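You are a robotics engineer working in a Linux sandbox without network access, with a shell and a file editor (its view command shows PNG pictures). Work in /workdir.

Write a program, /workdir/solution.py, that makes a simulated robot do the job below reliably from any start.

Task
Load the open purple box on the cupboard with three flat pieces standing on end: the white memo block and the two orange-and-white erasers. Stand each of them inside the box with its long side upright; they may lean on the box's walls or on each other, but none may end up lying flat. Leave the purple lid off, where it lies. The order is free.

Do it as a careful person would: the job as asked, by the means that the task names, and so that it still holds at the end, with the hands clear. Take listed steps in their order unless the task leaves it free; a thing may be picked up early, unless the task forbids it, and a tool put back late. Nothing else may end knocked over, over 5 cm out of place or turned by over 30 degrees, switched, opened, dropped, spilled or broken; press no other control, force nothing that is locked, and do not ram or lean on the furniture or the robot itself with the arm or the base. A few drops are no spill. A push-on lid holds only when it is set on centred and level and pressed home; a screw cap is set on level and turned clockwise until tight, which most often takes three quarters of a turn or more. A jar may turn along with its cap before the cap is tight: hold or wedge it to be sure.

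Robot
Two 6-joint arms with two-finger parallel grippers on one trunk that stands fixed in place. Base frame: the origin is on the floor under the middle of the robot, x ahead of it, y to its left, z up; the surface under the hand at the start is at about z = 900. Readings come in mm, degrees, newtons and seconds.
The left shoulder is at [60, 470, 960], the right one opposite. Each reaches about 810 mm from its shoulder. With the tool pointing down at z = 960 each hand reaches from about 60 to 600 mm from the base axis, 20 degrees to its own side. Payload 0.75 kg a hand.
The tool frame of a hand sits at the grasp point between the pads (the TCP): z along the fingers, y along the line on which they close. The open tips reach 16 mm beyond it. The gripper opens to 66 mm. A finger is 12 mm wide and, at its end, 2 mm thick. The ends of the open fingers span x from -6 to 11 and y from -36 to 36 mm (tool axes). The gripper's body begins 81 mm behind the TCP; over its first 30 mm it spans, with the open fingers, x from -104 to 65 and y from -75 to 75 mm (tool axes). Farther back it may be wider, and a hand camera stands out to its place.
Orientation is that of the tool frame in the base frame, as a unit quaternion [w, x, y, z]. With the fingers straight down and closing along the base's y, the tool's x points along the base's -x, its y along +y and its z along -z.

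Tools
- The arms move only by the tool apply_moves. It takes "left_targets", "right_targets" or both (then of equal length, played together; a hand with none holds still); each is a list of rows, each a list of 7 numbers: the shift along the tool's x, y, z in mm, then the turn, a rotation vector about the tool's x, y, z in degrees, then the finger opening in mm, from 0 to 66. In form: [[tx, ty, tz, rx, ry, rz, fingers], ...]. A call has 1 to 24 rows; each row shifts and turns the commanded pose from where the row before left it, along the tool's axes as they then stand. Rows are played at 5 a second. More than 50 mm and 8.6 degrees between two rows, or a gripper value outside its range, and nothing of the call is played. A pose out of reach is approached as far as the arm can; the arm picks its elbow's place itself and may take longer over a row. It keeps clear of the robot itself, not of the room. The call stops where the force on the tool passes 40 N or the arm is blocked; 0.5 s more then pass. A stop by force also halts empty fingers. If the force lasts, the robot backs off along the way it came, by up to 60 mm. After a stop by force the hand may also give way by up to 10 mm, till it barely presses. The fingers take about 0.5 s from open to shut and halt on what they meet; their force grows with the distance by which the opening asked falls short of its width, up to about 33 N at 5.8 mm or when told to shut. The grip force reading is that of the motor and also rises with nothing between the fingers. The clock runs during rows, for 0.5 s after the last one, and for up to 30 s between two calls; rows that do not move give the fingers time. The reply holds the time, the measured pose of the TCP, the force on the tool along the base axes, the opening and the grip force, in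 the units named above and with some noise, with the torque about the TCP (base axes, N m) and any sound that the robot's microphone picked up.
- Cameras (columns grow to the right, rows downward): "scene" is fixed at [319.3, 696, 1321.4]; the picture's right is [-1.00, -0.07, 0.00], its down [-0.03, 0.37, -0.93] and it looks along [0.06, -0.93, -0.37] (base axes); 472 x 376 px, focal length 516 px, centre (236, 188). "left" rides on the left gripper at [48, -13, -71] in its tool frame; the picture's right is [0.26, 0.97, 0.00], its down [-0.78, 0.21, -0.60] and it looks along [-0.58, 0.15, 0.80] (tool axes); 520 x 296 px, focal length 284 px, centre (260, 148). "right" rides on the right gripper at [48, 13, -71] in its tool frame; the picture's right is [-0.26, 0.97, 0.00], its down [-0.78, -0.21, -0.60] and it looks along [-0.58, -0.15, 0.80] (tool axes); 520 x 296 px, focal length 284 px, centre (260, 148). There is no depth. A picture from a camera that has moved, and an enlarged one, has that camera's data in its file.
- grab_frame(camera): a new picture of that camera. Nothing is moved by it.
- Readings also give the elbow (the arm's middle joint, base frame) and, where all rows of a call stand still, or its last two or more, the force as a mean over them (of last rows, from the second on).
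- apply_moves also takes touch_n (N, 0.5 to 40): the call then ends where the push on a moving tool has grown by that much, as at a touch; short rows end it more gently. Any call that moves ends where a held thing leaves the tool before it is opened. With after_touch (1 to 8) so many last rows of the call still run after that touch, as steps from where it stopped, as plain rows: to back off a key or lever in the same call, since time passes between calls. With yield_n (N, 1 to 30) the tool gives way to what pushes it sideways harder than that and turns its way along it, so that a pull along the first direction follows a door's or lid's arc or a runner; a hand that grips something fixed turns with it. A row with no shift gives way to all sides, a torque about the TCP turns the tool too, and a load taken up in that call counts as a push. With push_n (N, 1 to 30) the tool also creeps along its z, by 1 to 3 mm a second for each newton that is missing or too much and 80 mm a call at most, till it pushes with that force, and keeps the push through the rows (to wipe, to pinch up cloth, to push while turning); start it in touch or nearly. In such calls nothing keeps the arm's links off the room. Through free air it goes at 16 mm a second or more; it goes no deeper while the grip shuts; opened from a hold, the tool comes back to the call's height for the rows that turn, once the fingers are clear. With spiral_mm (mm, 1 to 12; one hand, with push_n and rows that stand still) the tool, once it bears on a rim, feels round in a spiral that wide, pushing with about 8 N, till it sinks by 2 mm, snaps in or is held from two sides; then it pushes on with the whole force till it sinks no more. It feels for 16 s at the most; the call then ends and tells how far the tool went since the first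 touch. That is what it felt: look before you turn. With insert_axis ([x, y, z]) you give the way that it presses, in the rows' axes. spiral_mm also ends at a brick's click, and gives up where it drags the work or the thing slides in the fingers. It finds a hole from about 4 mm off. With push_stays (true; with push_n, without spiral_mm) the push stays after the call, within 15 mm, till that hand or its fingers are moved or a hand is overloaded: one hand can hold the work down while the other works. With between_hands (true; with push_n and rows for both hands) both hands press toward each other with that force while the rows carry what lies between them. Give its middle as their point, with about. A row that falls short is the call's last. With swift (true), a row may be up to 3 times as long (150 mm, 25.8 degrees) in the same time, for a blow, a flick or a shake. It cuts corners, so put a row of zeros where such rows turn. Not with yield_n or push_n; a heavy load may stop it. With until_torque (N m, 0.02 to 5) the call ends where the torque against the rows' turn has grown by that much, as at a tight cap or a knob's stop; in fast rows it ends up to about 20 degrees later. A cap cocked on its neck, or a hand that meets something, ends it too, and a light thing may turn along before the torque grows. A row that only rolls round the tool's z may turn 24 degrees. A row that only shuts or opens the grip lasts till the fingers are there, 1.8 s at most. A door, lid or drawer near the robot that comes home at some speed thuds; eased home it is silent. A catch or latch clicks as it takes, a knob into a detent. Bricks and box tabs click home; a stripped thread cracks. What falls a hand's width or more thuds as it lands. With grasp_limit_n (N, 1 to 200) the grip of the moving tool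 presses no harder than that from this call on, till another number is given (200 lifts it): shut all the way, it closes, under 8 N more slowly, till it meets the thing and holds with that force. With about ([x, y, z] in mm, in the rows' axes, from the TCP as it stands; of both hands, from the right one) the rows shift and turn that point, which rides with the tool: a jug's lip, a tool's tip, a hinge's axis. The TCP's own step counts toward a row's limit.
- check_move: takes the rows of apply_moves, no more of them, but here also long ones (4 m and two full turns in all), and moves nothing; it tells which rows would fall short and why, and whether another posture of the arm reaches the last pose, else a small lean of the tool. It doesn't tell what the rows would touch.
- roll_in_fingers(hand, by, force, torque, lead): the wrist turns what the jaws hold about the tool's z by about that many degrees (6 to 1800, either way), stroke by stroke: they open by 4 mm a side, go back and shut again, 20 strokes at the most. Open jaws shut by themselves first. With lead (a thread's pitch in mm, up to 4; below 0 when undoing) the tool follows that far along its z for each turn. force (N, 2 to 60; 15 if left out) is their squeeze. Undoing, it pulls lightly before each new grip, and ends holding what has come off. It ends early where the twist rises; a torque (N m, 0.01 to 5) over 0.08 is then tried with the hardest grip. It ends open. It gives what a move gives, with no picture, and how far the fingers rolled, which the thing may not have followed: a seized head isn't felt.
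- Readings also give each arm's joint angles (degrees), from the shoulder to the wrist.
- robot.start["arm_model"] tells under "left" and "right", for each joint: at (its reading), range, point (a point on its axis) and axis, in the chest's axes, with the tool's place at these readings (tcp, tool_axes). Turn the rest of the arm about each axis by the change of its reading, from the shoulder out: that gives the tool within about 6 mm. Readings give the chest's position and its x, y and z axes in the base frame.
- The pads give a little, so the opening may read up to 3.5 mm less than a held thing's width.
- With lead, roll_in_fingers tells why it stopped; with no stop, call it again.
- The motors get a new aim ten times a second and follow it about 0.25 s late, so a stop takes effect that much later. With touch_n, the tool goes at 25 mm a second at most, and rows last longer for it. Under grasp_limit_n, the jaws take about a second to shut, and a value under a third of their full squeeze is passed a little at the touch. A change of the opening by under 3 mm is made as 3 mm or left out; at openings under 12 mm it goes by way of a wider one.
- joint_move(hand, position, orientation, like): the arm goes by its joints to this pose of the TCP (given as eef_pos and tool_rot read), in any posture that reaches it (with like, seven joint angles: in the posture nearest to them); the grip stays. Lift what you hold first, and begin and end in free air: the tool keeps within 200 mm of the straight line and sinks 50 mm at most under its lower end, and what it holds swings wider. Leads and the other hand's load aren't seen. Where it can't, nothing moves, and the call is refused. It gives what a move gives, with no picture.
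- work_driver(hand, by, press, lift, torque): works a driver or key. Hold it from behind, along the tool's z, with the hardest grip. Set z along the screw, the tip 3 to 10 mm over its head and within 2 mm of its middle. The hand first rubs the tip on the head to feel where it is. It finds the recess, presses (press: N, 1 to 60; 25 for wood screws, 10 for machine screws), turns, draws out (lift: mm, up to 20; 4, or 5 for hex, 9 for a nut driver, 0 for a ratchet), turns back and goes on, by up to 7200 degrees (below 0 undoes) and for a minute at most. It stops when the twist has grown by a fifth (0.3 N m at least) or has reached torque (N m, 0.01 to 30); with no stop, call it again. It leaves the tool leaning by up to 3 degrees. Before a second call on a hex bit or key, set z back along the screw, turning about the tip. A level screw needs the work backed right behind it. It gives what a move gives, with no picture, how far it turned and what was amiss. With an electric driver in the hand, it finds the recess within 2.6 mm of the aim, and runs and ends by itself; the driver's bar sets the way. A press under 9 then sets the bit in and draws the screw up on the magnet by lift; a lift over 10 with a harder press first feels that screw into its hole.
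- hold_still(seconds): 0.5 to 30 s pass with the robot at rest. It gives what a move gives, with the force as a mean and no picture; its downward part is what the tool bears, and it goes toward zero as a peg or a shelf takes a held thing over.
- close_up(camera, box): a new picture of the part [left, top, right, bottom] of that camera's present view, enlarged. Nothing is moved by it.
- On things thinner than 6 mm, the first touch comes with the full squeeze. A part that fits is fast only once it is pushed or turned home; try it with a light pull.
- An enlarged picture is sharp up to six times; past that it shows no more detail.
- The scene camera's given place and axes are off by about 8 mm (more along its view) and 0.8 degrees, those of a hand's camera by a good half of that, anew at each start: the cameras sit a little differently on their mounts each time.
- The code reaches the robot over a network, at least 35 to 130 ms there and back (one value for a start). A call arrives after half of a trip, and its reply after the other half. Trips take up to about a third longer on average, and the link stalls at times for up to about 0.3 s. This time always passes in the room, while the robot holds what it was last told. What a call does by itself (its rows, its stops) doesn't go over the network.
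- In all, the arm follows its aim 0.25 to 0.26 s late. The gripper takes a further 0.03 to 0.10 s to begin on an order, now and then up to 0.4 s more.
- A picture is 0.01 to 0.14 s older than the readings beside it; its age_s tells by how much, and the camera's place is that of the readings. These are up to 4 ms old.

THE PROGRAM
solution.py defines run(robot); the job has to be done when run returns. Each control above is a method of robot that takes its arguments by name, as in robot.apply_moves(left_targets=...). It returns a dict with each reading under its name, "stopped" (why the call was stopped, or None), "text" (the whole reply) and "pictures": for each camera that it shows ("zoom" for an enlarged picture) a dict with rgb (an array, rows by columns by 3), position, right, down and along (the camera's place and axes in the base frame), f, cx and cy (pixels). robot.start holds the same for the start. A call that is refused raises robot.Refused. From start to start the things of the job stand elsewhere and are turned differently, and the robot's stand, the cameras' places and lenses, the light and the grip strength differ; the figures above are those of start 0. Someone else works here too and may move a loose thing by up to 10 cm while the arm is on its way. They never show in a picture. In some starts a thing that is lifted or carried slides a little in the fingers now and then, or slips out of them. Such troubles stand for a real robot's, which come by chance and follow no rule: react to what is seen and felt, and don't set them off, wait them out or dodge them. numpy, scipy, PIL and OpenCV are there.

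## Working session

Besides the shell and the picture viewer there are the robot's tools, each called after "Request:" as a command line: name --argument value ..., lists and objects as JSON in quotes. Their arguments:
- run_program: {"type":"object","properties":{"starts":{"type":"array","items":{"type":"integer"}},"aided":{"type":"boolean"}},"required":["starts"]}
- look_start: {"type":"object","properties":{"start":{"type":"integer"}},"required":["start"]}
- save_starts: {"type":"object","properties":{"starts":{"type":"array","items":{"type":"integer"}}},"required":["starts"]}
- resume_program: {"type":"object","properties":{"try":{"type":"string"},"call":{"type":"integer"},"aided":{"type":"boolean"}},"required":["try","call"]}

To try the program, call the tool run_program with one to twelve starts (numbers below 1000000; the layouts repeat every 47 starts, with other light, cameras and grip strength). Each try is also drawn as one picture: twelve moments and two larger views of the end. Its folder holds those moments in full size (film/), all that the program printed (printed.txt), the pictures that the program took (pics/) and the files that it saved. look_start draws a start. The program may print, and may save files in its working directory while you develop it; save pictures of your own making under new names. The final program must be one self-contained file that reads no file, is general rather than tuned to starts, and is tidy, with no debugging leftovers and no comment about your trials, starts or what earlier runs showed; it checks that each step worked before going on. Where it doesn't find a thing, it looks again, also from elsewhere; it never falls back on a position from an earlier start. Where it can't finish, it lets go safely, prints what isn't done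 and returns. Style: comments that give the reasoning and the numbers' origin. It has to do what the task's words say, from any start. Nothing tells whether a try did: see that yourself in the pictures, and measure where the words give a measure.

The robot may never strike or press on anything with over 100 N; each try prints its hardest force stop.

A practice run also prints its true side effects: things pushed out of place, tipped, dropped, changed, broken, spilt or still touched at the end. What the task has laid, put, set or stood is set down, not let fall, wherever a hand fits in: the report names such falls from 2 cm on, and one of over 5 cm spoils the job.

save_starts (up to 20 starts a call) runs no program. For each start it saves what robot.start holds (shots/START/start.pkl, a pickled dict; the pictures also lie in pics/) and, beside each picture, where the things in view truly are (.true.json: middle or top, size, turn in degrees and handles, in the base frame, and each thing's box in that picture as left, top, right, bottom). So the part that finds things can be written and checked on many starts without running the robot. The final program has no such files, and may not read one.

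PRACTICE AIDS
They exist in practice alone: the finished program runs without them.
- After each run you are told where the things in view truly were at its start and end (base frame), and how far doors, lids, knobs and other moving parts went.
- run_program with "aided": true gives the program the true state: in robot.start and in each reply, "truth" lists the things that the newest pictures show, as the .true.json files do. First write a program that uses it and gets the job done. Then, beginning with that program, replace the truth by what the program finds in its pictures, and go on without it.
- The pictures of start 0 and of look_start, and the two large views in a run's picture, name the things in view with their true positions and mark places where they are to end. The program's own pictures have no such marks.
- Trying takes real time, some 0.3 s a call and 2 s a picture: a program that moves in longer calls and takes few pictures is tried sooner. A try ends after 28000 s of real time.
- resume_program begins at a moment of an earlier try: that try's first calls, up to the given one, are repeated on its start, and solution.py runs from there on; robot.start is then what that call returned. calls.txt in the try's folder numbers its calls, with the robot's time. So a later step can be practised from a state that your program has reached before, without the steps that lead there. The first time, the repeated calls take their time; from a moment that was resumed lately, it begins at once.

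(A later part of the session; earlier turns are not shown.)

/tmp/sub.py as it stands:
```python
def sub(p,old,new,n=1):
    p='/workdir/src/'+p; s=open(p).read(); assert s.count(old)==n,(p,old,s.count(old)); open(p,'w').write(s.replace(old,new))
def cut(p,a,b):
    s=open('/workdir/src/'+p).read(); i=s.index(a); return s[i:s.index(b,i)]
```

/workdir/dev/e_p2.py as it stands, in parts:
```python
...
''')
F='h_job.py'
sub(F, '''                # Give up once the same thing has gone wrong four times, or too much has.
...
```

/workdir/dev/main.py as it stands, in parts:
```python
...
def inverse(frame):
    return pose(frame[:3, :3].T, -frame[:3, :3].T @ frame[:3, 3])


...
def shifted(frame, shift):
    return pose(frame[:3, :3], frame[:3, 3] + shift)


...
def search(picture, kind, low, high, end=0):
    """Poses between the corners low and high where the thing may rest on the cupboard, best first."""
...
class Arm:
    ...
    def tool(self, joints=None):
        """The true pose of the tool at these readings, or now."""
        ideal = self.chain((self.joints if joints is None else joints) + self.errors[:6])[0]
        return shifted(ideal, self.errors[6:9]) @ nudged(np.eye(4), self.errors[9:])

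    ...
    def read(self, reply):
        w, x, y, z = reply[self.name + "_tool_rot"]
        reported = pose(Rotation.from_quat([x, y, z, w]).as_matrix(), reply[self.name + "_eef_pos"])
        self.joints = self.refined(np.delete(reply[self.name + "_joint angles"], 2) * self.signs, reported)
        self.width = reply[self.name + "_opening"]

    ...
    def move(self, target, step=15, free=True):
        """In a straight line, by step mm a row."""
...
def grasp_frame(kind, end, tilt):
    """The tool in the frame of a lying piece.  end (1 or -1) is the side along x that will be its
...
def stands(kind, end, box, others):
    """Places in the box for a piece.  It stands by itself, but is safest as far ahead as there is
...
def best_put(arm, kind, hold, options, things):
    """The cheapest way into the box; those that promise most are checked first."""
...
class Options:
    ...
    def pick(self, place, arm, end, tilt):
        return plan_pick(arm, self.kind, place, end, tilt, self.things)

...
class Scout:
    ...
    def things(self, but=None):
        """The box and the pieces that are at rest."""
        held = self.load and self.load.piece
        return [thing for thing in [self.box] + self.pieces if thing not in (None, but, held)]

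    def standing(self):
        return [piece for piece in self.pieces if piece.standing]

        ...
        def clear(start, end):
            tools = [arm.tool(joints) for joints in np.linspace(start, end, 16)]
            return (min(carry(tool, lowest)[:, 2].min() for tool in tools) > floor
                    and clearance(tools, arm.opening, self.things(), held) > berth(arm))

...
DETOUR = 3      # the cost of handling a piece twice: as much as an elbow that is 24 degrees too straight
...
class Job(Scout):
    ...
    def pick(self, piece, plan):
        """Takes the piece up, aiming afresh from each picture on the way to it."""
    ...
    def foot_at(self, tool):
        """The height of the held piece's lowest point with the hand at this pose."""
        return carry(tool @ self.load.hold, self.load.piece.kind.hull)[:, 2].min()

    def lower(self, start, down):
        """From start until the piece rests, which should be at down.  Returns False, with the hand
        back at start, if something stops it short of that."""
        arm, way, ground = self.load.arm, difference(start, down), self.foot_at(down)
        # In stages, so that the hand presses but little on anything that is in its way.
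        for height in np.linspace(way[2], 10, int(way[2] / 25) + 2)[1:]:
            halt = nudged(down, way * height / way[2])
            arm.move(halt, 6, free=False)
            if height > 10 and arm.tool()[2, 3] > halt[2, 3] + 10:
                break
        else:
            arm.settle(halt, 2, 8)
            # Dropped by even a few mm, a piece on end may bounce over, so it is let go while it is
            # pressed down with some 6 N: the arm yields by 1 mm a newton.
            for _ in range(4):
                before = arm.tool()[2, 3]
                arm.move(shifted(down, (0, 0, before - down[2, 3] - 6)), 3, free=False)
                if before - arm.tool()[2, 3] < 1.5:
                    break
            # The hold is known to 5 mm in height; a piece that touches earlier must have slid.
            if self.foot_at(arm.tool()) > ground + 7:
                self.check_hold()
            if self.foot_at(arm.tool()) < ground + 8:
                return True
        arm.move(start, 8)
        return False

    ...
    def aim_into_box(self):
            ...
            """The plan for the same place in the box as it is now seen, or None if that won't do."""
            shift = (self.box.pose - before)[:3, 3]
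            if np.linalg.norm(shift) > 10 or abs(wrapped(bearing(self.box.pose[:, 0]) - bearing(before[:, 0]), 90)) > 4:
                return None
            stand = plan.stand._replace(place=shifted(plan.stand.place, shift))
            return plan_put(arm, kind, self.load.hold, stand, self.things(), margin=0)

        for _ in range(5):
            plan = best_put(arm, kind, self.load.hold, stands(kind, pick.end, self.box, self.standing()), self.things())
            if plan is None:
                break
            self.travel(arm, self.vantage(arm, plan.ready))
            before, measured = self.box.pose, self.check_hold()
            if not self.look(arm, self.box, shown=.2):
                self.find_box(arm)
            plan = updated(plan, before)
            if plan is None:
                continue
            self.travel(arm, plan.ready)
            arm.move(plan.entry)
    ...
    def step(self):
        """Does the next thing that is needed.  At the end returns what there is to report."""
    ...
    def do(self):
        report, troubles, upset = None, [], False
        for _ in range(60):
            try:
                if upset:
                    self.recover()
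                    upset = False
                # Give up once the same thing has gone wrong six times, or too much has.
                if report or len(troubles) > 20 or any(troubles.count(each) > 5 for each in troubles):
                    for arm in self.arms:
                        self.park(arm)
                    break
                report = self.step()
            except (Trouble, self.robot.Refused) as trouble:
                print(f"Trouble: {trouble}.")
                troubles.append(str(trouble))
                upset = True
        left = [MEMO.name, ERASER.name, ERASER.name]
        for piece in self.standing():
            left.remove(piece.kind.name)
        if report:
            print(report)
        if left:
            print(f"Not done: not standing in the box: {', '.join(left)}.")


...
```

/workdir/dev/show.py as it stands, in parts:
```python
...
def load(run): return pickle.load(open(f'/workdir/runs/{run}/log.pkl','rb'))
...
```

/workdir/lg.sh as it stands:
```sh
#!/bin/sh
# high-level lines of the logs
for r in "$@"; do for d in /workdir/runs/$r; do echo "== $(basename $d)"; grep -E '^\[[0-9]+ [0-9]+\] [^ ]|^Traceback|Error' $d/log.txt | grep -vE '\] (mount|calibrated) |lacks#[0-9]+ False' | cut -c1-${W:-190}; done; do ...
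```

```bash
cd /workdir; python3 - <<'EOF'
import glob,re
for f in sorted(glob.glob('runs/04[0-3]_*/log.txt'))+sorted(glob.glob('runs/03[6-9]_*/log.txt')):
    L=open(f).read().split('\n')
    for i,l in enumerate(L):
        m=re.search(r'(lowered|BLOCKED) \[(.*?)\]',l)
        if m:
            v=[float(x) for x in m.group(2).split()]
            if v[2]>3.4 and v[2]<15:
                print(f)
                for k in L[i-6:i+2]: print('    ',k[:170])
EOF
```

```text
runs/041_start165/log.txt
     [282 332]   settle right [-0.4 -0.  -1.1 -0.2  0.1  0.1]
     [283 334]   move right [ 599.1   -7.6 1012.3] err [ 0.   0.5 -2.4 -0.3  0.4 -0.2] q [ 36.  49.  37.  25.  48. 149.] F [4.2, 2.3, 5.6]
     [284 336]   move right [600.8  -4.6 993.2] err [-0.9  0.7 -2.4 -0.3  0.4 -0.1] q [ 36.  50.  39.  26.  46. 147.] F [2.4, 1.5, 4.7]
     [285 337]   move right [602.5  -1.6 974. ] err [ 0.4  0.3 -4.6 -0.4  0.4 -0. ] q [ 36.  51.  40.  27.  43. 146.] F [-3.6, -2.5, 4.5]
     [285 337]   settle right [ 0.4  0.3 -4.6 -0.4  0.4 -0. ]
     [286 338]   move right [603.4  -0.1 963.4] err [ 0.8 -0.2  4.7  0.1 -0.1  0. ] q [ 36.  52.  41.  28.  42. 145.] F [4.8, 4.0, 5.5]
     [286 338] lowered [ 0.8 -0.2  4.1  0.1 -0.1  0. ]
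     [286 338] let go [609.9  10.1 939.2] yaw 60.6 tilt 86.6 q [41. 42.]
runs/042_start235/log.txt
     [345 404]   move left [ 538.  -105.4 1027.1] err [ 2.2  0.8  0.4 -0.1 -0.1  0.3] q [ -50.   54.   31.  -10.   33. -162.] F [-19.6, 22.0, -3.3]
     [346 405]   move left [ 541.7 -111.2 1007.9] err [ 1.1 -0.6  2.2 -0.3 -0.4  0.1] q [ -50.   57.   28.  -11.   32. -162.] F [-17.8, 19.9, -2.5]
     [347 407]   move left [ 545.4 -116.9  988.8] err [-0.1 -1.5  1.7 -0.6 -0.5  0.2] q [ -50.   60.   26.  -11.   31. -162.] F [-19.4, 23.4, -2.3]
     [347 407]   settle left [-0.1 -1.5  1.7 -0.6 -0.5  0.2]
     [348 408]   move left [ 547.3 -119.9  984.5] err [-0.3 -0.5  0.4 -0.2 -0.   0.2] q [ -50.   63.   22.  -10.   33. -163.] F [-18.3, 20.4, -1.7]
     [349 410]   move left [ 547.3 -119.9  978.9] err [ 1.  -0.3  4.5 -0.2 -0.6  0. ] q [ -50.   63.   22.  -11.   32. -162.] F [19.4, -23.1, -1.4]
     [349 410] lowered [ 1.  -0.3  4.6 -0.2 -0.6  0. ]
     [349 410] let go [ 555.7 -131.7  950.3] yaw -72.0 tilt 88.5 q [22. 32.]
runs/042_start242/log.txt
     [218 276]   move left [ 529.2   43.3 1011.2] err [ 0.4  0.6 -0.3 -0.   0.2  0.5] q [ -37.   29.   73.  -34.   35. -134.] F [2.6, -1.6, 6.0]
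     [219 278]   move left [530.8  40.3 992. ] err [-0.2  0.6 -0.8 -0.   0.2  0.5] q [ -37.   30.   74.  -37.   33. -131.] F [1.7, -1.1, 6.0]
     [220 280]   move left [532.4  37.2 972.8] err [-0.8  1.1 -1.5  0.   0.2  0.5] q [ -37.   32.   75.  -39.   30. -128.] F [-0.5, 0.5, 4.2]
     [220 280]   settle left [-0.8  1.1 -1.5  0.   0.2  0.5]
     [221 281]   move left [533.2  35.7 965.3] err [ 1.9 -1.5  5.4 -0.7 -0.7  0.1] q [ -37.   33.   75.  -41.   30. -126.] F [-10.6, 7.7, 1.4]
     [223 281]  hold#95 True 0.66/0.63 [-1.3 -0.3  1.7  1.1 -0.5  0.2] at [541.7  23.1 941.1] yaw 98.0 tilt 87.0 w 20.9 
     [223 281] lowered [ 1.9 -1.5  8.  -0.7 -0.7  0.1]
     [223 281] let go [541.7  23.1 941.1] yaw 98.0 tilt 87.0 q [75. 30.]
runs/042_start245/log.txt
     [323 426]   move right [ 519.7   58.7 1010.7] err [-0.   0.4 -3.3 -0.4  0.2  0.1] q [  55.   49.   37.  -31.   55. -134.] F [3.1, 6.2, 5.6]
     [324 427]   move right [522.9  59.8 991.5] err [-0.4  0.7 -3.5 -0.5  0.1  0.3] q [  55.   50.   40.  -33.   52. -132.] F [2.8, 6.0, 6.6]
     [325 429]   move right [526.1  60.9 972.3] err [-0.6  0.6 -1.7 -0.4  0.1  0.5] q [  55.   50.   42.  -34.   49. -130.] F [2.4, 4.4, 6.4]
     [325 429]   settle right [-0.6  0.6 -1.7 -0.4  0.1  0.5]
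     [326 430]   move right [527.8  61.5 964.7] err [-0.3  0.7  2.4  0.  -0.4  0.4] q [  55.   51.   42.  -35.   48. -129.] F [-5.8, -7.1, 4.8]
     [327 432]   move right [527.8  61.5 961.1] err [ 1.5  1.5  5.4  0.3 -1.2  0.4] q [  55.   51.   42.  -36.   47. -128.] F [9.3, 17.1, 12.1]
     [327 432] lowered [ 1.5  1.5  4.2  0.3 -1.2  0.4]
     [327 432] let go [539.9  66.  938.5] yaw -156.3 tilt 87.7 q [42. 47.]
runs/043_start251/log.txt
     [237 312]   move right [ 657.7 -151.  1008.4] err [-0.7 -0.1 -4.7 -0.1  0.4 -0. ] q [  34.   40.   53.  -32.   45. -139.] F [-9.7, -6.9, 1.1]
     [238 314]   move right [ 661.1 -150.5  989.2] err [-0.7 -1.  -3.6 -0.2  0.5 -0.2] q [  34.   42.   54.  -33.   43. -137.] F [-5.7, -3.8, 3.2]
     [239 315]   move right [ 664.5 -150.1  970.1] err [-0.6 -0.3 -2.7 -0.   0.4 -0.2] q [  34.   43.   55.  -34.   41. -135.] F [-1.8, 0.3, 4.0]
     [239 315]   settle right [-0.6 -0.3 -2.7 -0.   0.4 -0.2]
     [240 317]   move right [ 666.2 -149.8  961.4] err [-0.3 -0.4  3.3  0.2 -0.3 -0.1] q [  34.   43.   56.  -35.   40. -134.] F [-1.4, -0.4, 7.0]
     [241 318]   move right [ 666.2 -149.8  958.7] err [ 1.2  0.3  5.9  0.1 -0.8  0.4] q [  34.   43.   56.  -36.   39. -134.] F [-2.9, -1.4, 5.7]
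     [241 318] lowered [ 1.2  0.3  4.6  0.1 -0.8  0.4]
     [241 318] let go [ 678.4 -148.7  938.7] yaw -172.2 tilt 87.4 q [56. 39.]
runs/043_start257/log.txt
     [240 304]   move right [540.8 -43.5 968.6] err [-2.1 -0.5 -4.6 -0.6  0.6  0.2] q [ 41.  33.  72.  12.  29. 162.] F [-1.3, -1.4, 4.1]
     [241 306]   move right [538.5 -45.4 973.6] err [-0.6 -1.6 -2.5 -0.   0.5 -0.1] q [ 40.  31.  73.  12.  28. 162.] F [15.0, 14.0, -3.0]
     [242 307]   move right [540.8 -43.5 968.6] err [-0.   0.2 -0.3  0.   0.3  0.1] q [ 41.  33.  71.  12.  28. 161.] F [-17.2, -14.5, -2.9]
     [242 307]   settle right [-0.   0.2 -0.3  0.   0.3  0.1]
     [243 308]   move right [542.  -42.2 962.3] err [ 0.  -0.8  0.5 -0.5 -0.4  0.3] q [ 41.  33.  72.  12.  27. 161.] F [-2.2, -3.2, 4.6]
     [244 310]   move right [542.  -42.2 956.8] err [ 0.   1.8  5.7  0.4 -0.5  0.2] q [ 41.  33.  72.  13.  26. 161.] F [0.1, 0.9, 7.7]
     [244 310] lowered [ 0.   1.8  3.9  0.4 -0.5  0.2]
     [244 310] let go [549.4 -32.4 938.9] yaw -129.1 tilt 87.1 q [72. 26.]
```

```bash
cd /workdir/dev; python3 - <<'EOF'
from sub import *
sub('h_job.py', '''    def lower(self, start, down):
''', '''    def press(self, down, step):
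        """Straight down over the pose down, by steps of so many mm, until the hand sinks no more.
        It is left pressing with about as many newtons, since the arm yields by 1 mm a newton."""
        arm = self.load.arm
        for _ in range(4):
            before = arm.tool()[2, 3]
            arm.move(shifted(down, (0, 0, before - down[2, 3] - step)), 3, free=False)
            if before - arm.tool()[2, 3] < step / 4:
                break

    def lower(self, start, down):
''')
old=cut('h_job.py','            # Dropped by even a few mm','            # The hold is known to 5 mm')
sub('h_job.py', old, '''            # Dropped by even a few mm, a piece on end may bounce over, so it is let go pressed down.
            self.press(down, 6)
            if self.foot_at(arm.tool()) > ground + 3:       # the joints' friction can swallow so short a step
                self.press(down, 10)
''')
sub('h_job.py', '''            plan = best_put(arm, kind, self.load.hold, stands(kind, pick.end, self.box, self.standing()), self.things())
            if plan is None:
                break
''', '''            places = stands(kind, pick.end, self.box, self.standing())
            plan, ideal = (best_put(arm, kind, hold, places, self.things())
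                           for hold in (self.load.hold, inverse(grasp_frame(kind, pick.end, pick.tilt))))
            # At full reach, a piece that has sagged may only go where it is in the next one's way.
            if plan is None or (ideal and len(self.standing()) < 2 and plan.cost > ideal.cost + 1.5 * DETOUR):
                break
''')
sub('h_job.py', '''        report, troubles, upset = None, [], False
        for _ in range(60):
            try:
''', '''        report, troubles, upset = None, [], False
        for _ in range(60):
            stood = len(self.standing())
            try:
''')
sub('h_job.py', '''                report = self.step()
''', '''                report = self.step()
                if len(self.standing()) > stood:
                    troubles.clear()
''')
EOF
cd ..; ./build.sh; awk 'length>120' src/*.py; python3 -m pyflakes dev/main.py 2>&1 | head; cat solution.py
```

```text
python3.13: No module named pyflakes
import sys; sys.path.insert(0,'/workdir/dev')
from wrap import run
```

Request:
run_program --starts '[300,307,282,285,286,288,289,290,291,292,293,294]'

```text
start 300: the program ran to its end; ended at 510 s after 478 calls; force stops 0; side effects: none; picture: runs/044_start300/film.png
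truly, at the start (base frame, mm): memo block middle [402.0, 85.0, 907.0], turned -93.0 degrees; eraser middle [513.0, 149.0, 906.0], turned -23.0 degrees; eraser middle [385.0, -143.0, 906.0], turned -149.0 degrees; notebook middle [580.0, 330.0, 906.0], turned 90.0 degrees; slotted lid middle [580.0, -240.0, 904.0], turned 0.0 degrees; book middle [543.0, 476.0, 1017.0], turned -90.0 degrees; glue stick middle [380.0, 550.0, 948.0], turned 0.0 degrees; book middle [543.0, 513.0, 1017.0], turned -90.0 degrees; slot box middle [681.0, -62.0, 929.0], turned 61.0 degrees
truly, at the end (base frame, mm): memo block middle [671.0, -74.0, 945.0], turned 145.0 degrees; slot box top [679.0, -63.0, 904.0], turned 60.0 degrees; eraser middle [692.0, -65.0, 935.0], turned -4.0 degrees; eraser middle [685.0, -33.0, 935.0], turned -5.0 degrees; glue stick middle [380.0, 550.0, 948.0], turned 0.0 degrees; book middle [543.0, 476.0, 1017.0], turned -90.0 degrees; book middle [543.0, 513.0, 1017.0], turned -90.0 degrees; book middle [543.0, 550.0, 1017.0], turned -90.0 degrees; notebook middle [580.0, 330.0, 906.0], turned 90.0 degrees; slotted lid middle [580.0, -240.0, 904.0], turned 0.0 degrees
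All three pieces were stood in the box.
done t 510.2 calls 478

start 307: the program ran to its end; ended at 416 s after 387 calls; force stops 0; side effects: none; picture: runs/044_start307/film.png
truly, at the start (base frame, mm): memo block middle [426.0, -49.0, 907.0], turned 11.0 degrees; slot box top [669.0, -86.0, 904.0], turned 159.0 degrees; eraser middle [345.0, 39.0, 906.0], turned 148.0 degrees; eraser middle [533.0, -158.0, 906.0], turned -152.0 degrees; slotted lid middle [580.0, -290.0, 904.0], turned 0.0 degrees; slot box middle [669.0, -86.0, 929.0], turned 159.0 degrees; notebook middle [580.0, 280.0, 906.0], turned 90.0 degrees
truly, at the end (base frame, mm): memo block middle [664.0, -93.0, 945.0], turned 139.0 degrees; eraser middle [699.0, -99.0, 935.0], turned -171.0 degrees; eraser middle [678.0, -54.0, 935.0], turned 9.0 degrees; book middle [543.0, 426.0, 1017.0], turned -90.0 degrees; book middle [543.0, 463.0, 1017.0], turned -90.0 degrees; book middle [543.0, 500.0, 1017.0], turned -90.0 degrees; slotted lid middle [580.0, -290.0, 904.0], turned 0.0 degrees
All three pieces were stood in the box.
done t 415.5 calls 387

start 282: the program ran to its end; ended at 584 s after 539 calls; force stops 0; side effects: none; picture: runs/044_start282/film.png
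truly, at the start (base frame, mm): memo block middle [479.0, 24.0, 907.0], turned 42.0 degrees; eraser middle [353.0, 144.0, 906.0], turned 24.0 degrees; eraser middle [429.0, -72.0, 906.0], turned 106.0 degrees; slot box middle [540.0, -116.0, 929.0], turned 82.0 degrees; slotted lid middle [580.0, -240.0, 904.0], turned 0.0 degrees; notebook middle [580.0, 330.0, 906.0], turned 90.0 degrees
truly, at the end (base frame, mm): memo block middle [564.0, -125.0, 945.0], turned -103.0 degrees; slot box top [540.0, -119.0, 904.0], turned 82.0 degrees; eraser middle [576.0, -143.0, 935.0], turned -177.0 degrees; eraser middle [528.0, -80.0, 935.0], turned 3.0 degrees; book middle [543.0, 476.0, 1017.0], turned -90.0 degrees; book middle [543.0, 513.0, 1017.0], turned -90.0 degrees; book middle [543.0, 550.0, 1017.0], turned -90.0 degrees; notebook middle [580.0, 330.0, 906.0], turned 90.0 degrees; slotted lid middle [580.0, -240.0, 904.0], turned 0.0 degrees
truly, parts that move: right cupboard door slides from 0 (shut) to 335 (open) mm: 0 at the start, 0 to 0 on the way, 0 at the end
All three pieces were stood in the box. The last look did not show one eraser.
done t 584.3 calls 539

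start 285: the simulator could not run this start; take another

start 286: the program ran to its end; ended at 357 s after 335 calls; force stops 0; side effects: none; picture: runs/044_start286/film.png
truly, at the start (base frame, mm): memo block middle [701.0, 161.0, 907.0], turned 58.0 degrees; eraser middle [433.0, 63.0, 906.0], turned 173.0 degrees; eraser middle [445.0, -32.0, 906.0], turned 88.0 degrees; slot box middle [639.0, 8.0, 929.0], turned 46.0 degrees; notebook middle [630.0, 330.0, 906.0], turned 90.0 degrees; book middle [593.0, 476.0, 1017.0], turned -90.0 degrees; glue stick middle [430.0, 550.0, 948.0], turned 0.0 degrees; slotted lid middle [630.0, -240.0, 904.0], turned 0.0 degrees
truly, at the end (base frame, mm): memo block middle [630.0, 17.0, 945.0], turned -134.0 degrees; slot box top [639.0, 8.0, 904.0], turned 46.0 degrees; eraser middle [658.0, 17.0, 935.0], turned 135.0 degrees; eraser middle [630.0, -12.0, 935.0], turned 134.0 degrees; glue stick middle [430.0, 550.0, 948.0], turned 0.0 degrees; book middle [593.0, 476.0, 1017.0], turned -90.0 degrees; book middle [593.0, 513.0, 1017.0], turned -90.0 degrees; book middle [593.0, 550.0, 1017.0], turned -90.0 degrees; notebook middle [630.0, 330.0, 906.0], turned 90.0 degrees
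All three pieces were stood in the box.
done t 357.3 calls 335

start 288: the program ran to its end; ended at 534 s after 451 calls; force stops 0; side effects: none; picture: runs/044_start288/film.png
truly, at the start (base frame, mm): memo block middle [613.0, 254.0, 907.0], turned 153.0 degrees; eraser middle [461.0, 275.0, 906.0], turned -37.0 degrees; eraser middle [338.0, -12.0, 906.0], turned 99.0 degrees; book middle [543.0, 576.0, 1017.0], turned -90.0 degrees; notebook middle [580.0, 430.0, 906.0], turned 90.0 degrees; book middle [543.0, 613.0, 1017.0], turned -90.0 degrees; book middle [543.0, 650.0, 1017.0], turned -90.0 degrees; slot box middle [499.0, 42.0, 929.0], turned 9.0 degrees
truly, at the end (base frame, mm): memo block middle [523.0, 44.0, 945.0], turned -82.0 degrees; slot box top [500.0, 41.0, 904.0], turned 9.0 degrees; eraser middle [539.0, 29.0, 935.0], turned 150.0 degrees; eraser middle [488.0, 3.0, 935.0], turned -30.0 degrees; notebook middle [580.0, 430.0, 906.0], turned 90.0 degrees
truly, parts that move: right cupboard door slides from 0 (shut) to 335 (open) mm: 0 at the start, 0 to 0 on the way, 0 at the end
Trouble: the eraser is no longer where it was.
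Trouble: the left arm stopped in row 3 (left hand): the held thing left the tool; the commanded pose is now the measured one.
Trouble: the left arm stopped in row 1 (left hand): the held thing left the tool; the commanded pose is now the measured one.
All three pieces were stood in the box.
done t 534.3 calls 451

start 289: the program ran to its end; ended at 390 s after 379 calls; force stops 0; side effects: none; picture: runs/044_start289/film.png
truly, at the start (base frame, mm): memo block middle [433.0, 196.0, 907.0], turned 160.0 degrees; eraser middle [329.0, 132.0, 906.0], turned 19.0 degrees; eraser middle [362.0, 8.0, 906.0], turned -106.0 degrees; slot box middle [544.0, 50.0, 929.0], turned -63.0 degrees; slotted lid middle [580.0, -140.0, 904.0], turned 0.0 degrees; notebook middle [580.0, 430.0, 906.0], turned 90.0 degrees; book middle [543.0, 576.0, 1017.0], turned -90.0 degrees; book middle [543.0, 613.0, 1017.0], turned -90.0 degrees
truly, at the end (base frame, mm): memo block middle [553.0, 34.0, 945.0], turned -153.0 degrees; slot box top [544.0, 50.0, 904.0], turned -63.0 degrees; eraser middle [577.0, 26.0, 935.0], turned 118.0 degrees; eraser middle [546.0, 8.0, 935.0], turned 118.0 degrees
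truly, parts that move: right cupboard door slides from 0 (shut) to 335 (open) mm: 0 at the start, 0 to 0 on the way, 0 at the end
All three pieces were stood in the box.
done t 390.3 calls 379

start 290: the program ran to its end; ended at 412 s after 374 calls; force stops 0; side effects: none; picture: runs/044_start290/film.png
truly, at the start (base frame, mm): memo block middle [602.0, 280.0, 907.0], turned -180.0 degrees; eraser middle [402.0, 119.0, 906.0], turned -102.0 degrees; eraser middle [345.0, 78.0, 906.0], turned -53.0 degrees; notebook middle [580.0, 480.0, 906.0], turned 90.0 degrees; slot box middle [640.0, 99.0, 929.0], turned 53.0 degrees; book middle [543.0, 626.0, 1017.0], turned -90.0 degrees
truly, at the end (base frame, mm): memo block middle [645.0, 96.0, 945.0], turned 54.0 degrees; slot box top [641.0, 99.0, 904.0], turned 53.0 degrees; eraser middle [679.0, 90.0, 935.0], turned 168.0 degrees; eraser middle [664.0, 97.0, 935.0], turned 175.0 degrees; book middle [543.0, 626.0, 1017.0], turned -90.0 degrees; notebook middle [580.0, 480.0, 906.0], turned 90.0 degrees; book middle [543.0, 663.0, 1017.0], turned -90.0 degrees
Trouble: the eraser is not quite where it was.
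All three pieces were stood in the box. The last look did not show one eraser.
done t 412.0 calls 374

start 291: the program ran to its end; ended at 514 s after 453 calls; force stops 0; side effects: none; picture: runs/044_start291/film.png
truly, at the start (base frame, mm): memo block middle [561.0, 195.0, 907.0], turned -107.0 degrees; slot box top [560.0, 88.0, 904.0], turned -93.0 degrees; eraser middle [409.0, 162.0, 906.0], turned -124.0 degrees; eraser middle [511.0, -184.0, 906.0], turned -17.0 degrees; glue stick middle [430.0, 650.0, 948.0], turned 0.0 degrees; book middle [593.0, 650.0, 1017.0], turned -90.0 degrees; book middle [593.0, 613.0, 1017.0], turned -90.0 degrees; slot box middle [560.0, 88.0, 929.0], turned -93.0 degrees; slotted lid middle [630.0, -140.0, 904.0], turned 0.0 degrees
truly, at the end (base frame, mm): memo block middle [585.0, 87.0, 945.0], turned 87.0 degrees; slot box top [560.0, 88.0, 904.0], turned -93.0 degrees; eraser middle [541.0, 51.0, 935.0], turned 155.0 degrees; eraser middle [600.0, 93.0, 935.0], turned -25.0 degrees; notebook middle [630.0, 430.0, 906.0], turned 90.0 degrees
Trouble: the eraser is no longer where it was.
All three pieces were stood in the box.
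done t 513.6 calls 453

start 292: the program ran to its end; ended at 350 s after 318 calls; force stops 0; side effects: none; picture: runs/044_start292/film.png
truly, at the start (base frame, mm): memo block middle [628.0, 239.0, 907.0], turned 43.0 degrees; eraser middle [392.0, 10.0, 906.0], turned -116.0 degrees; eraser middle [455.0, -172.0, 906.0], turned -20.0 degrees; glue stick middle [380.0, 650.0, 948.0], turned 0.0 degrees; book middle [543.0, 650.0, 1017.0], turned -90.0 degrees; book middle [543.0, 613.0, 1017.0], turned -90.0 degrees; book middle [543.0, 576.0, 1017.0], turned -90.0 degrees; slot box middle [509.0, 33.0, 929.0], turned 19.0 degrees; slotted lid middle [580.0, -140.0, 904.0], turned 0.0 degrees; notebook middle [580.0, 430.0, 906.0], turned 90.0 degrees
truly, at the end (base frame, mm): memo block middle [514.0, 3.0, 945.0], turned -171.0 degrees; slot box top [509.0, 34.0, 904.0], turned 19.0 degrees; eraser middle [549.0, 31.0, 935.0], turned -23.0 degrees; eraser middle [536.0, 67.0, 935.0], turned 157.0 degrees; glue stick middle [380.0, 650.0, 948.0], turned 0.0 degrees; book middle [543.0, 576.0, 1017.0], turned -90.0 degrees; book middle [543.0, 613.0, 1017.0], turned -90.0 degrees; notebook middle [580.0, 430.0, 906.0], turned 90.0 degrees; book middle [543.0, 650.0, 1017.0], turned -90.0 degrees
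All three pieces were stood in the box.
done t 350.0 calls 318

start 293: the program ran to its end; ended at 398 s after 354 calls; force stops 0; side effects: none; picture: runs/044_start293/film.png
truly, at the start (base frame, mm): memo block middle [543.0, 164.0, 907.0], turned -100.0 degrees; eraser middle [411.0, 102.0, 906.0], turned 141.0 degrees; eraser middle [373.0, 9.0, 906.0], turned -117.0 degrees; slot box middle [561.0, -46.0, 929.0], turned 73.0 degrees; slotted lid middle [580.0, -190.0, 904.0], turned 0.0 degrees; notebook middle [580.0, 380.0, 906.0], turned 90.0 degrees; book middle [543.0, 526.0, 1017.0], turned -90.0 degrees; book middle [543.0, 563.0, 1017.0], turned -90.0 degrees
truly, at the end (base frame, mm): memo block middle [558.0, -46.0, 945.0], turned 73.0 degrees; eraser middle [570.0, -76.0, 935.0], turned 6.0 degrees; eraser middle [590.0, -16.0, 935.0], turned 5.0 degrees; notebook middle [580.0, 380.0, 906.0], turned 90.0 degrees; slotted lid middle [580.0, -190.0, 904.0], turned 0.0 degrees
truly, parts that move: right cupboard door slides from 0 (shut) to 335 (open) mm: 0 at the start, 0 to 0 on the way, 0 at the end
Trouble: the right arm stopped in row 4 (right hand): the held thing left the tool; the commanded pose is now the measured one.
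All three pieces were stood in the box.
done t 397.9 calls 354

start 294: the program ran to its end; ended at 423 s after 399 calls; force stops 0; side effects: none; picture: runs/044_start294/film.png
truly, at the start (base frame, mm): memo block middle [633.0, 289.0, 907.0], turned 102.0 degrees; eraser middle [327.0, 211.0, 906.0], turned 91.0 degrees; eraser middle [394.0, 46.0, 906.0], turned -164.0 degrees; slot box middle [633.0, 139.0, 929.0], turned 173.0 degrees; slotted lid middle [580.0, 10.0, 904.0], turned 0.0 degrees; notebook middle [580.0, 580.0, 906.0], turned 90.0 degrees
truly, at the end (base frame, mm): memo block middle [642.0, 133.0, 945.0], turned -117.0 degrees; slot box top [633.0, 139.0, 904.0], turned 173.0 degrees; eraser middle [655.0, 126.0, 935.0], turned 153.0 degrees; eraser middle [668.0, 126.0, 935.0], turned -27.0 degrees
truly, parts that move: right cupboard door slides from 0 (shut) to 335 (open) mm: 0 at the start, 0 to 0 on the way, 0 at the end
All three pieces were stood in the box. The last look did not show one eraser.
done t 422.6 calls 399
```

```bash
cd /workdir; python3 - <<'EOF'
import glob,re
for f in sorted(glob.glob('runs/044_*/log.txt')):
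    L=open(f).read().split('\n')
    for i,l in enumerate(L):
        m=re.search(r'(lowered|BLOCKED) \[(.*?)\]',l)
        if m:
            j=i-1; out=[]
            while 'settle' not in L[j].lower() and i-j<12:
                mm=re.search(r'move \w+ \[(.*?)\] err \[(.*?)\]',L[j])
                if mm:
                    t=[float(x) for x in mm.group(1).split()]; e=[float(x) for x in mm.group(2).split()]
                    out.append((t[2],t[2]+e[2]))
                j-=1
            v=[float(x) for x in m.group(2).split()]
            base=out[0][1]-v[2] if out else 0
            print(f[5:17],m.group(1),' '.join('%.1f>%.1f'%(a-base,b-base) for a,b in out[::-1]), '|', L[i+1][10:90])
EOF
```

```text
044_start282 lowered 3.8>4.6 -1.4>4.7 -5.3>3.9 | let go [ 579.5 -136.9  939.2] yaw 165.7 tilt 87.8 q [70. 53.]
044_start282 lowered 4.7>4.5 -1.5>-1.0 -7.0>-1.0 | let go [431.2 -73.7 906. ] yaw 137.7 tilt 0.6 q [51. 59.]
044_start282 lowered 3.9>3.4 -2.6>0.6 -5.4>0.4 | let go [529.9 -74.7 936.1] yaw 86.8 tilt 87.4 q [73. 53.]
044_start282 lowered 3.6>3.7 -2.4>-0.7 -6.7>-1.2 | let go [460.5  17.  906.5] yaw 178.9 tilt 1.1 q [55. 71.]
044_start282 lowered 5.0>5.8 -0.2>1.1 -4.9>-0.1 | let go [ 567.1 -120.6  945.1] yaw -24.1 tilt 88.5 q [67. 61.]
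044_start286 lowered 0.4>2.1 -3.9>0.7 | let go [658.8  17.4 935.8] yaw 139.9 tilt 90.3 q [40. 34.]
044_start286 lowered 0.4>0.4 -5.6>0.4 | let go [631.2 -11.1 935.3] yaw 142.0 tilt 90.4 q [39. 37.]
044_start286 lowered 4.4>6.1 0.1>0.2 -5.8>0.0 | let go [631.5  16.2 944.8] yaw -46.6 tilt 88.8 q [47. 34.]
044_start288 lowered 2.2>0.2 -5.8>-0.3 | let go [539.8  31.7 934.8] yaw -175.4 tilt 87.7 q [48. 67.]
044_start288 lowered -0.5>0.4 -5.6>0.1 | let go [489.4   4.  934.7] yaw -80.0 tilt 87.3 q [73. 44.]
044_start288 lowered 1.3>0.0 -6.0>-0.6 | let go [524.   45.3 944.7] yaw -176.1 tilt 89.1 q [56. 66.]
044_start289 lowered 5.9>5.9 -0.1>0.2 -5.8>0.0 | let go [546.4   8.8 934.6] yaw 109.8 tilt 87.5 q [69. 32.]
044_start289 lowered 3.8>3.4 -2.6>0.1 -5.9>-0.1 | let go [577.3  26.3 934.8] yaw 116.6 tilt 87.3 q [65. 34.]
044_start289 lowered 3.3>1.3 -4.7>0.2 | let go [553.4  35.1 945.3] yaw 113.4 tilt 88.7 q [73. 32.]
044_start290 lowered 2.1>0.3 -5.7>-0.3 | let go [677.1  92.2 934.4] yaw 142.7 tilt 87.1 q [51. 30.]
044_start290 lowered 2.6>1.4 -4.6>0.7 | let go [661.2 101.  935.4] yaw 155.4 tilt 87.0 q [60. 25.]
044_start290 lowered 3.2>0.1 -5.9>-0.8 | let go [643.9  99.  944.4] yaw -33.3 tilt 88.7 q [66. 23.]
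044_start291 lowered 1.8>2.6 -3.4>3.1 -6.9>2.1 | let go [533.5  53.6 936.4] yaw 74.0 tilt 87.3 q [53. 65.]
044_start291 lowered 1.9>1.5 -4.6>-4.6 -10.5>-4.5 | let go [459.4 -96.8 902.9] yaw 120.6 tilt 2.8 q [60. 78.]
044_start291 lowered 3.3>2.5 -3.5>0.6 -5.3>0.4 | let go [592.3  96.1 934.9] yaw -8.1 tilt 87.5 q [64. 45.]
044_start291 lowered 5.8>2.9 -3.1>-1.3 -7.3>-1.2 | let go [577.8  89.8 943.8] yaw -7.8 tilt 88.5 q [71. 41.]
044_start292 lowered 1.0>1.7 -4.3>1.2 | let go [551.9  32.  935.3] yaw 25.6 tilt 87.4 q [54. 42.]
044_start292 lowered 3.3>0.5 -5.5>-0.1 | let go [538.4  68.9 934.4] yaw -150.9 tilt 87.6 q [48. 41.]
044_start292 lowered 3.2>2.9 -3.1>-0.2 -6.2>-0.5 | let go [516.1   6.1 945.2] yaw -80.1 tilt 88.3 q [71. 44.]
044_start293 lowered 2.4>3.4 -2.6>3.1 -6.9>2.8 | let go [587.  -13.4 937.4] yaw 78.1 tilt 87.8 q [50. 48.]
044_start293 lowered 3.0>2.6 -3.5>1.5 | let go [567.1 -74.  936.1] yaw 151.4 tilt 90.8 q [42. 34.]
044_start293 lowered 3.0>2.8 -3.2>-0.3 -6.3>-0.4 | let go [557.  -44.8 945. ] yaw -2.3 tilt 89.0 q [42. 47.]
044_start294 lowered 1.7>1.5 -4.5>0.8 | let go [679.  114.1 935.8] yaw -14.6 tilt 87.1 q [51. 43.]
044_start294 lowered 3.7>2.5 -3.5>0.7 -5.2>0.5 | let go [659.5 116.5 935.6] yaw 172.3 tilt 87.3 q [59. 41.]
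044_start294 lowered 8.5>9.2 3.2>4.5 -1.5>0.3 -5.7>0.4 | let go [651.2 121.4 945.3] yaw 155.4 tilt 88.9 q [75. 16.]
044_start300 lowered 4.9>6.0 -0.1>1.7 -4.3>1.6 | let go [692.  -37.3 936.6] yaw 41.9 tilt 87.0 q [26. 38.]
044_start300 lowered 2.4>-0.6 -6.7>-1.6 | let go [491.6  48.4 904.8] yaw -101.2 tilt 1.5 q [50. 78.]
044_start300 lowered 4.6>6.1 0.2>3.9 -2.1>2.8 -7.3>2.8 | let go [696.4 -68.  936.4] yaw 49.4 tilt 87.7 q [34. 40.]
044_start300 lowered 4.2>3.5 -2.5>-0.9 -6.9>-0.9 | let go [399.8  79.9 906.9] yaw 19.9 tilt 0.5 q [77. 72.]
044_start300 lowered 4.9>8.2 2.2>0.2 -5.8>0.4 | let go [675.  -77.3 945.1] yaw -119.5 tilt 88.6 q [40. 44.]
044_start307 lowered 2.1>1.2 -4.8>0.3 | let go [676.  -57.7 935.4] yaw 40.2 tilt 87.3 q [39. 37.]
044_start307 lowered 3.0>3.3 -2.6>-0.6 -6.6>-0.8 | let go [340.7  48.2 905.1] yaw 59.8 tilt 0.3 q [82. 67.]
044_start307 lowered 3.9>6.2 0.2>-0.4 -6.3>-0.5 | let go [ 697.4 -102.7  934.6] yaw -170.0 tilt 87.7 q [45. 35.]
044_start307 lowered 3.4>3.1 -2.9>-0.7 -6.7>-1.1 | let go [662.1 -96.5 944. ] yaw -138.0 tilt 88.7 q [54. 35.]
```

```bash
cd /workdir; W=200 ./lg.sh '044_start288' '044_start293' '044_start282' '044_start300'
```

```text
== 044_start288
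[50 54] LOOK FAILED #17 box
[94 101] LOOK FAILED #37 eraser
[142 146] PICK eraser left 1 35 cost 0.5
[151 170] LOOK FAILED #58 eraser
[151 170] TROUBLE in pick the eraser is no longer where it was
[151 170] RECOVER 
[169 192] PICK eraser left -1 35 cost 0.5
[184 220] hoist [[334.0, 21.0, 958.0], [414.0, -39.0, 958.0], [414.0, -39.0, 1038.0]] 0.1s
[185 223] STOP time_s: 222.7
[185 223] TROUBLE in send the left arm stopped in row 3 (left hand): the held thing left the tool; the commanded pose is now the measured one
[185 223] RECOVER 
[187 225] STOP time_s: 225.4
[187 225] TROUBLE in send the left arm stopped in row 1 (left hand): the held thing left the tool; the commanded pose is now the measured one
[187 225] RECOVER 
[199 240] PICK eraser left 1 35 cost 0.5
[214 269] hoist [[393.0, 356.0, 956.0], [413.0, 336.0, 956.0], [413.0, 336.0, 1036.0]] 0.0s
[238 296] lowered [ 2.3  0.1 -0.3  0.4 -1.2 -0.3]
[238 296] let go [539.8  31.7 934.8] yaw -175.4 tilt 87.7 q [48. 67.]
[247 305] PUT done 
[247 305] PICK eraser left -1 35 cost 0.5
[262 328] hoist [[334.0, 32.0, 957.0], [434.0, 192.0, 957.0], [434.0, 192.0, 1037.0]] 0.1s
[286 358] lowered [ 1.1 -0.6  0.1 -0.8 -0.1  0.3]
[286 358] let go [489.4   4.  934.7] yaw -80.0 tilt 87.3 q [73. 44.]
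[295 368] PUT done 
[327 401] DRAW [614.5 256.  907.1] yaw 63.3 tilt 0.0 -> [578.7 273.9] open 57
[345 431] drawn [582.4 272.2 906.6] yaw 63.7 tilt 0.1
[345 431] PICK memo block left 1 35 cost -0.9
[364 451] hoist [[548.0, 250.0, 1040.0]] 0.0s
[367 454] hold#146 True 0.98/0.80 [ 0.8  0.1  1.2 -0.1  2.  -0.1] at [ 561.5  280.5 1026.5] yaw 63.8 tilt 2.4 w 56.9 
[386 478] lowered [ 2.5 -1.1 -0.6  0.2 -1.1 -0.3]
[386 478] let go [524.   45.3 944.7] yaw -176.1 tilt 89.1 q [56. 66.]
[395 486] PUT done 
[402 492] standing#164 False eras 0.86/0.82 [540.9  31.5 934.7] lean 0
[403 492] fallen#165 False 0.86/0.82 [540.9  31.5 934.7] yaw -168.2 tilt 89.5
[411 499] standing#171 False eras None [541.1  30.9 934.6] lean 1
[412 499] fallen#172 False None [541.1  30.9 934.6] yaw 169.2 tilt 89.1
[418 505] standing#176 False eras None [540.7  31.3 934.5] lean 1
[419 505] fallen#177 False None [540.7  31.3 934.5] yaw 170.2 tilt 89.2
[425 511] standing#181 False eras None [540.8  31.2 934.8] lean 2
[426 511] fallen#182 False None [540.8  31.2 934.8] yaw 146.2 tilt 88.8
[432 517] standing#186 False eras None [540.5  31.2 934.4] lean 1
[433 517] fallen#187 False None [540.5  31.2 934.4] yaw 171.2 tilt 89.2
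[440 525] standing#190 False eras 0.89/0.73 [541.   30.5 935.5] lean 1
[441 525] fallen#191 False 0.89/0.73 [541.   30.5 935.5] yaw 137.5 tilt 89.5
[447 529] inspected, unseen []
== 044_start293
[140 147] PICK eraser right -1 35 cost 0.3
[155 174] STOP time_s: 173.5
[155 174] TROUBLE in send the right arm stopped in row 4 (right hand): the held thing left the tool; the commanded pose is now the measured one
[155 174] RECOVER 
[170 192] PICK eraser right -1 35 cost 0.3
[187 218] hoist [[356.0, -22.0, 957.0], [436.0, -22.0, 957.0], [436.0, -22.0, 1037.0]] 0.0s
[204 237] LOOK FAILED #84 box
[214 250] lowered [ 0.1  2.6  2.8  1.2 -0.6  0.2]
[214 250] let go [587.  -13.4 937.4] yaw 78.1 tilt 87.8 q [50. 48.]
[223 258] PUT done 
[223 258] PICK eraser left -1 35 cost 2.4
[240 279] hoist [[385.0, 123.0, 957.0], [425.0, 103.0, 957.0], [425.0, 103.0, 1037.0]] 0.0s
[266 310] lowered [ 0.1 -2.2  1.5 -0.4 -0.8 -0.2]
[266 310] let go [567.1 -74.  936.1] yaw 151.4 tilt 90.8 q [42. 34.]
[275 319] PUT done 
[275 319] PICK memo block left -1 30 cost 0.9
[294 340] hoist [[505.0, 172.0, 1040.0]] 0.0s
[302 351] hold#125 True 1.00/0.82 [ 1.1 -0.4  2.1  0.7  4.2  0.5] at [ 468.4   30.  1029.1] yaw -167.6 tilt 91.8 w 56.9 
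[308 356] hold#129 True 1.00/0.82 [-2.4 -0.2  1.6  0.2 -0.3  0.1] at [ 541.8  -39.4 1009.4] yaw -20.1 tilt 87.5 w 56.9 
[317 366] lowered [ 1.3 -1.3 -0.4 -0.5 -0.9  0. ]
[317 366] let go [557.  -44.8 945. ] yaw -2.3 tilt 89.0 q [42. 47.]
[326 374] PUT done 
[331 380] standing#138 False eras 0.82/0.83 [567.8 -73.6 934.2] lean 2
[332 380] fallen#139 False 0.82/0.83 [567.8 -73.6 934.2] yaw 7.9 tilt 88.9
[343 389] standing#146 False eras 0.69/0.88 [567.3 -73.8 934.9] lean 1
[344 389] fallen#147 False 0.69/0.88 [567.3 -73.8 934.9] yaw 130.9 tilt 90.6
[350 392] inspected, unseen []
== 044_start282
[80 89] LOOK FAILED #29 box
[152 158] PICK eraser right 1 40 cost 1.1
[166 180] hold#65 True 0.91/0.65 [ 0.4  0.9 -2.9 -1.2  0.7 -1.2] at [351.7 145.2 907.1] yaw 25.3 tilt 0.7 w 21.2 
[167 182] hoist [[323.0, 133.0, 956.0], [403.0, 73.0, 956.0], [403.0, 73.0, 1036.0]] 0.1s
[184 201] LOOK FAILED #75 box
[192 212] lowered [ 3.1 -0.3  3.9  0.1 -1.3 -0. ]
[192 212] let go [ 579.5 -136.9  939.2] yaw 165.7 tilt 87.8 q [70. 53.]
[201 221] PUT done 
[233 253] PICK eraser left -1 25 cost 0.0
[250 272] hoist [[414.0, -32.0, 1037.0]] 0.0s
[253 274] LAY [411.3 -54.3 919.8]
[253 274] hoist [[401.0, -39.0, 1037.0]] 0.0s
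[261 285] lowered [ 0.3 -1.8 -1.  -0.7 -0.3 -0.1]
[261 285] let go [431.2 -73.7 906. ] yaw 137.7 tilt 0.6 q [51. 59.]
[269 294] PICK eraser right -1 35 cost 0.3
[288 320] hoist [[403.0, -68.0, 1037.0]] 0.0s
[304 337] LOOK FAILED #122 box
[312 348] lowered [ 0.9  2.6  0.4  0.9 -0.3 -0.1]
[312 348] let go [529.9 -74.7 936.1] yaw 86.8 tilt 87.4 q [73. 53.]
[321 356] PUT done 
[353 390] PICK memo block left -1 20 cost 0.0
[368 404] hoist [[459.0, 52.0, 1040.0]] 0.0s
[371 406] LAY [429.6  20.  919.6]
[371 406] hoist [[420.0, 30.0, 1040.0]] 0.0s
[379 418] lowered [ 0.  -2.5 -1.2 -0.6 -0.5 -0.4]
[379 418] let go [460.5  17.  906.5] yaw 178.9 tilt 1.1 q [55. 71.]
[387 426] PICK memo block right -1 35 cost -1.2
[404 446] hoist [[418.0, 9.0, 1040.0]] 0.0s
[427 473] lowered [ 1.1 -0.1 -0.1  0.2 -0.5  0.1]
[427 473] let go [ 567.1 -120.6  945.1] yaw -24.1 tilt 88.5 q [67. 61.]
[436 481] PUT done 
[446 487] standing#182 False eras None [ 577.9 -138.4  934.9] lean 0
[447 487] fallen#183 False None [ 577.9 -138.4  934.9] yaw 25.5 tilt 90.2
[453 491] standing#187 False eras None [ 578.6 -138.9  935.5] lean 0
[454 491] fallen#188 False None [ 578.6 -138.9  935.5] yaw 142.2 tilt 89.7
[460 497] standing#192 False eras None [ 578.2 -138.9  935.1] lean 0
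[461 497] fallen#193 False None [ 578.2 -138.9  935.1] yaw -78.5 tilt 90.0
[467 503] standing#197 False eras None [ 577.8 -138.7  935. ] lean 1
[468 503] fallen#198 False None [ 577.8 -138.7  935. ] yaw 79.5 tilt 90.0
[474 509] standing#202 False eras None [ 578.1 -138.8  934.7] lean 0
[475 509] fallen#203 False None [ 578.1 -138.8  934.7] yaw 135.6 tilt 89.8
[482 518] standing#206 False eras 0.62/0.82 [ 578.  -138.   935.2] lean 0
[483 518] fallen#207 False 0.62/0.82 [ 578.  -138.   935.2] yaw -52.7 tilt 90.2
[488 524] standing#210 False eras 0.83/0.82 [ 579.4 -138.1  932.4] lean 2
[489 524] fallen#211 False 0.83/0.82 [ 579.4 -138.1  932.4] yaw 35.4 tilt 91.5
[494 527] standing#214 False eras 0.87/0.70 [ 578.4 -138.4  932.9] lean 0
[495 527] fallen#215 False 0.87/0.70 [ 578.4 -138.4  932.9] yaw 61.3 tilt 90.2
[502 535] standing#218 False eras 0.85/0.73 [ 577.7 -138.6  933.6] lean 1
[503 535] fallen#219 False 0.85/0.73 [ 577.7 -138.6  933.6] yaw 108.4 tilt 89.6
[535 578] inspected, unseen ['eraser']
== 044_start300
[68 76] LOOK FAILED #25 eraser
[120 123] PICK eraser right -1 30 cost 5.6
[135 143] hoist [[362.0, -163.0, 958.0], [422.0, -163.0, 958.0], [422.0, -163.0, 1038.0]] 0.0s
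[160 172] lowered [-0.3  0.7  1.6  0.3 -0.4  0.3]
[160 172] let go [692.  -37.3 936.6] yaw 41.9 tilt 87.0 q [26. 38.]
[169 180] PUT done 
[201 214] PICK eraser left 1 20 cost 0.0
[218 237] hoist [[493.0, 154.0, 1037.0]] 0.0s
[221 239] LAY [494.   72.9 919.6]
[221 239] hoist [[480.0, 86.0, 1037.0]] 0.0s
[230 253] lowered [ 1.6 -0.4 -1.6 -0.5 -0.2 -0.1]
[230 253] let go [491.6  48.4 904.8] yaw -101.2 tilt 1.5 q [50. 78.]
[238 262] PICK eraser right -1 30 cost 5.7
[255 283] hoist [[467.0, 2.0, 1038.0]] 0.0s
[281 314] lowered [ 1.6 -0.4  2.8  0.9 -0.7  0.2]
[281 314] let go [696.4 -68.  936.4] yaw 49.4 tilt 87.7 q [34. 40.]
[290 323] PUT done 
[322 355] PICK memo block left 1 20 cost 0.0
[337 369] hoist [[373.0, 84.0, 959.0], [413.0, 84.0, 959.0], [413.0, 84.0, 1039.0]] 0.0s
[342 374] LAY [371.4  69.6 919.6]
[342 374] hoist [[369.0, 69.0, 960.0], [429.0, 69.0, 960.0], [429.0, 69.0, 1040.0]] 0.0s
[352 386] lowered [ 0.1 -0.1 -0.9 -0.1 -0.6 -0.3]
[352 386] let go [399.8  79.9 906.9] yaw 19.9 tilt 0.5 q [77. 72.]
[360 395] PICK memo block right 1 30 cost 1.7
[389 424] hoist [[367.0, 61.0, 960.0], [427.0, 21.0, 960.0], [427.0, 21.0, 1040.0]] 0.0s
[401 441] hold#154 True 0.89/0.81 [ 1.3 -0.1  2.2  0.1  3.9  0. ] at [ 655.2 -188.7 1034.7] yaw 52.5 tilt 91.8 w 57.0 
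[407 445] hold#158 True 0.98/0.81 [-3.4  0.1  2.4 -0.  -0.1 -0.2] at [ 665.9  -89.8 1009.2] yaw -118.0 tilt 87.7 w 57.0 
[418 458] lowered [-0.3  0.6  0.4  0.4 -0.4 -0.1]
[418 458] let go [675.  -77.3 945.1] yaw -119.5 tilt 88.6 q [40. 44.]
[427 465] PUT done 
[436 468] standing#171 False eras 0.65/0.75 [696.3 -69.9 935.1] lean 4
[437 468] fallen#172 False 0.65/0.75 [696.3 -69.9 935.1] yaw 48.3 tilt 85.9
[442 475] standing#175 False eras 0.81/0.82 [696.6 -70.1 934.8] lean 4
[443 475] fallen#176 False 0.81/0.82 [696.6 -70.1 934.8] yaw 47.2 tilt 86.0
[450 482] standing#179 False eras 0.78/0.90 [696.  -69.6 934.4] lean 4
[451 482] fallen#180 False 0.78/0.90 [696.  -69.6 934.4] yaw 46.7 tilt 85.8
[459 490] standing#184 False eras None [696.3 -69.9 934.1] lean 5
[460 490] fallen#185 False None [696.3 -69.9 934.1] yaw 48.8 tilt 85.5
[467 498] standing#188 False eras 0.75/0.95 [695.9 -69.7 935.4] lean 4
[468 498] fallen#189 False 0.75/0.95 [695.9 -69.7 935.4] yaw 45.9 tilt 86.0
[474 505] inspected, unseen []
```

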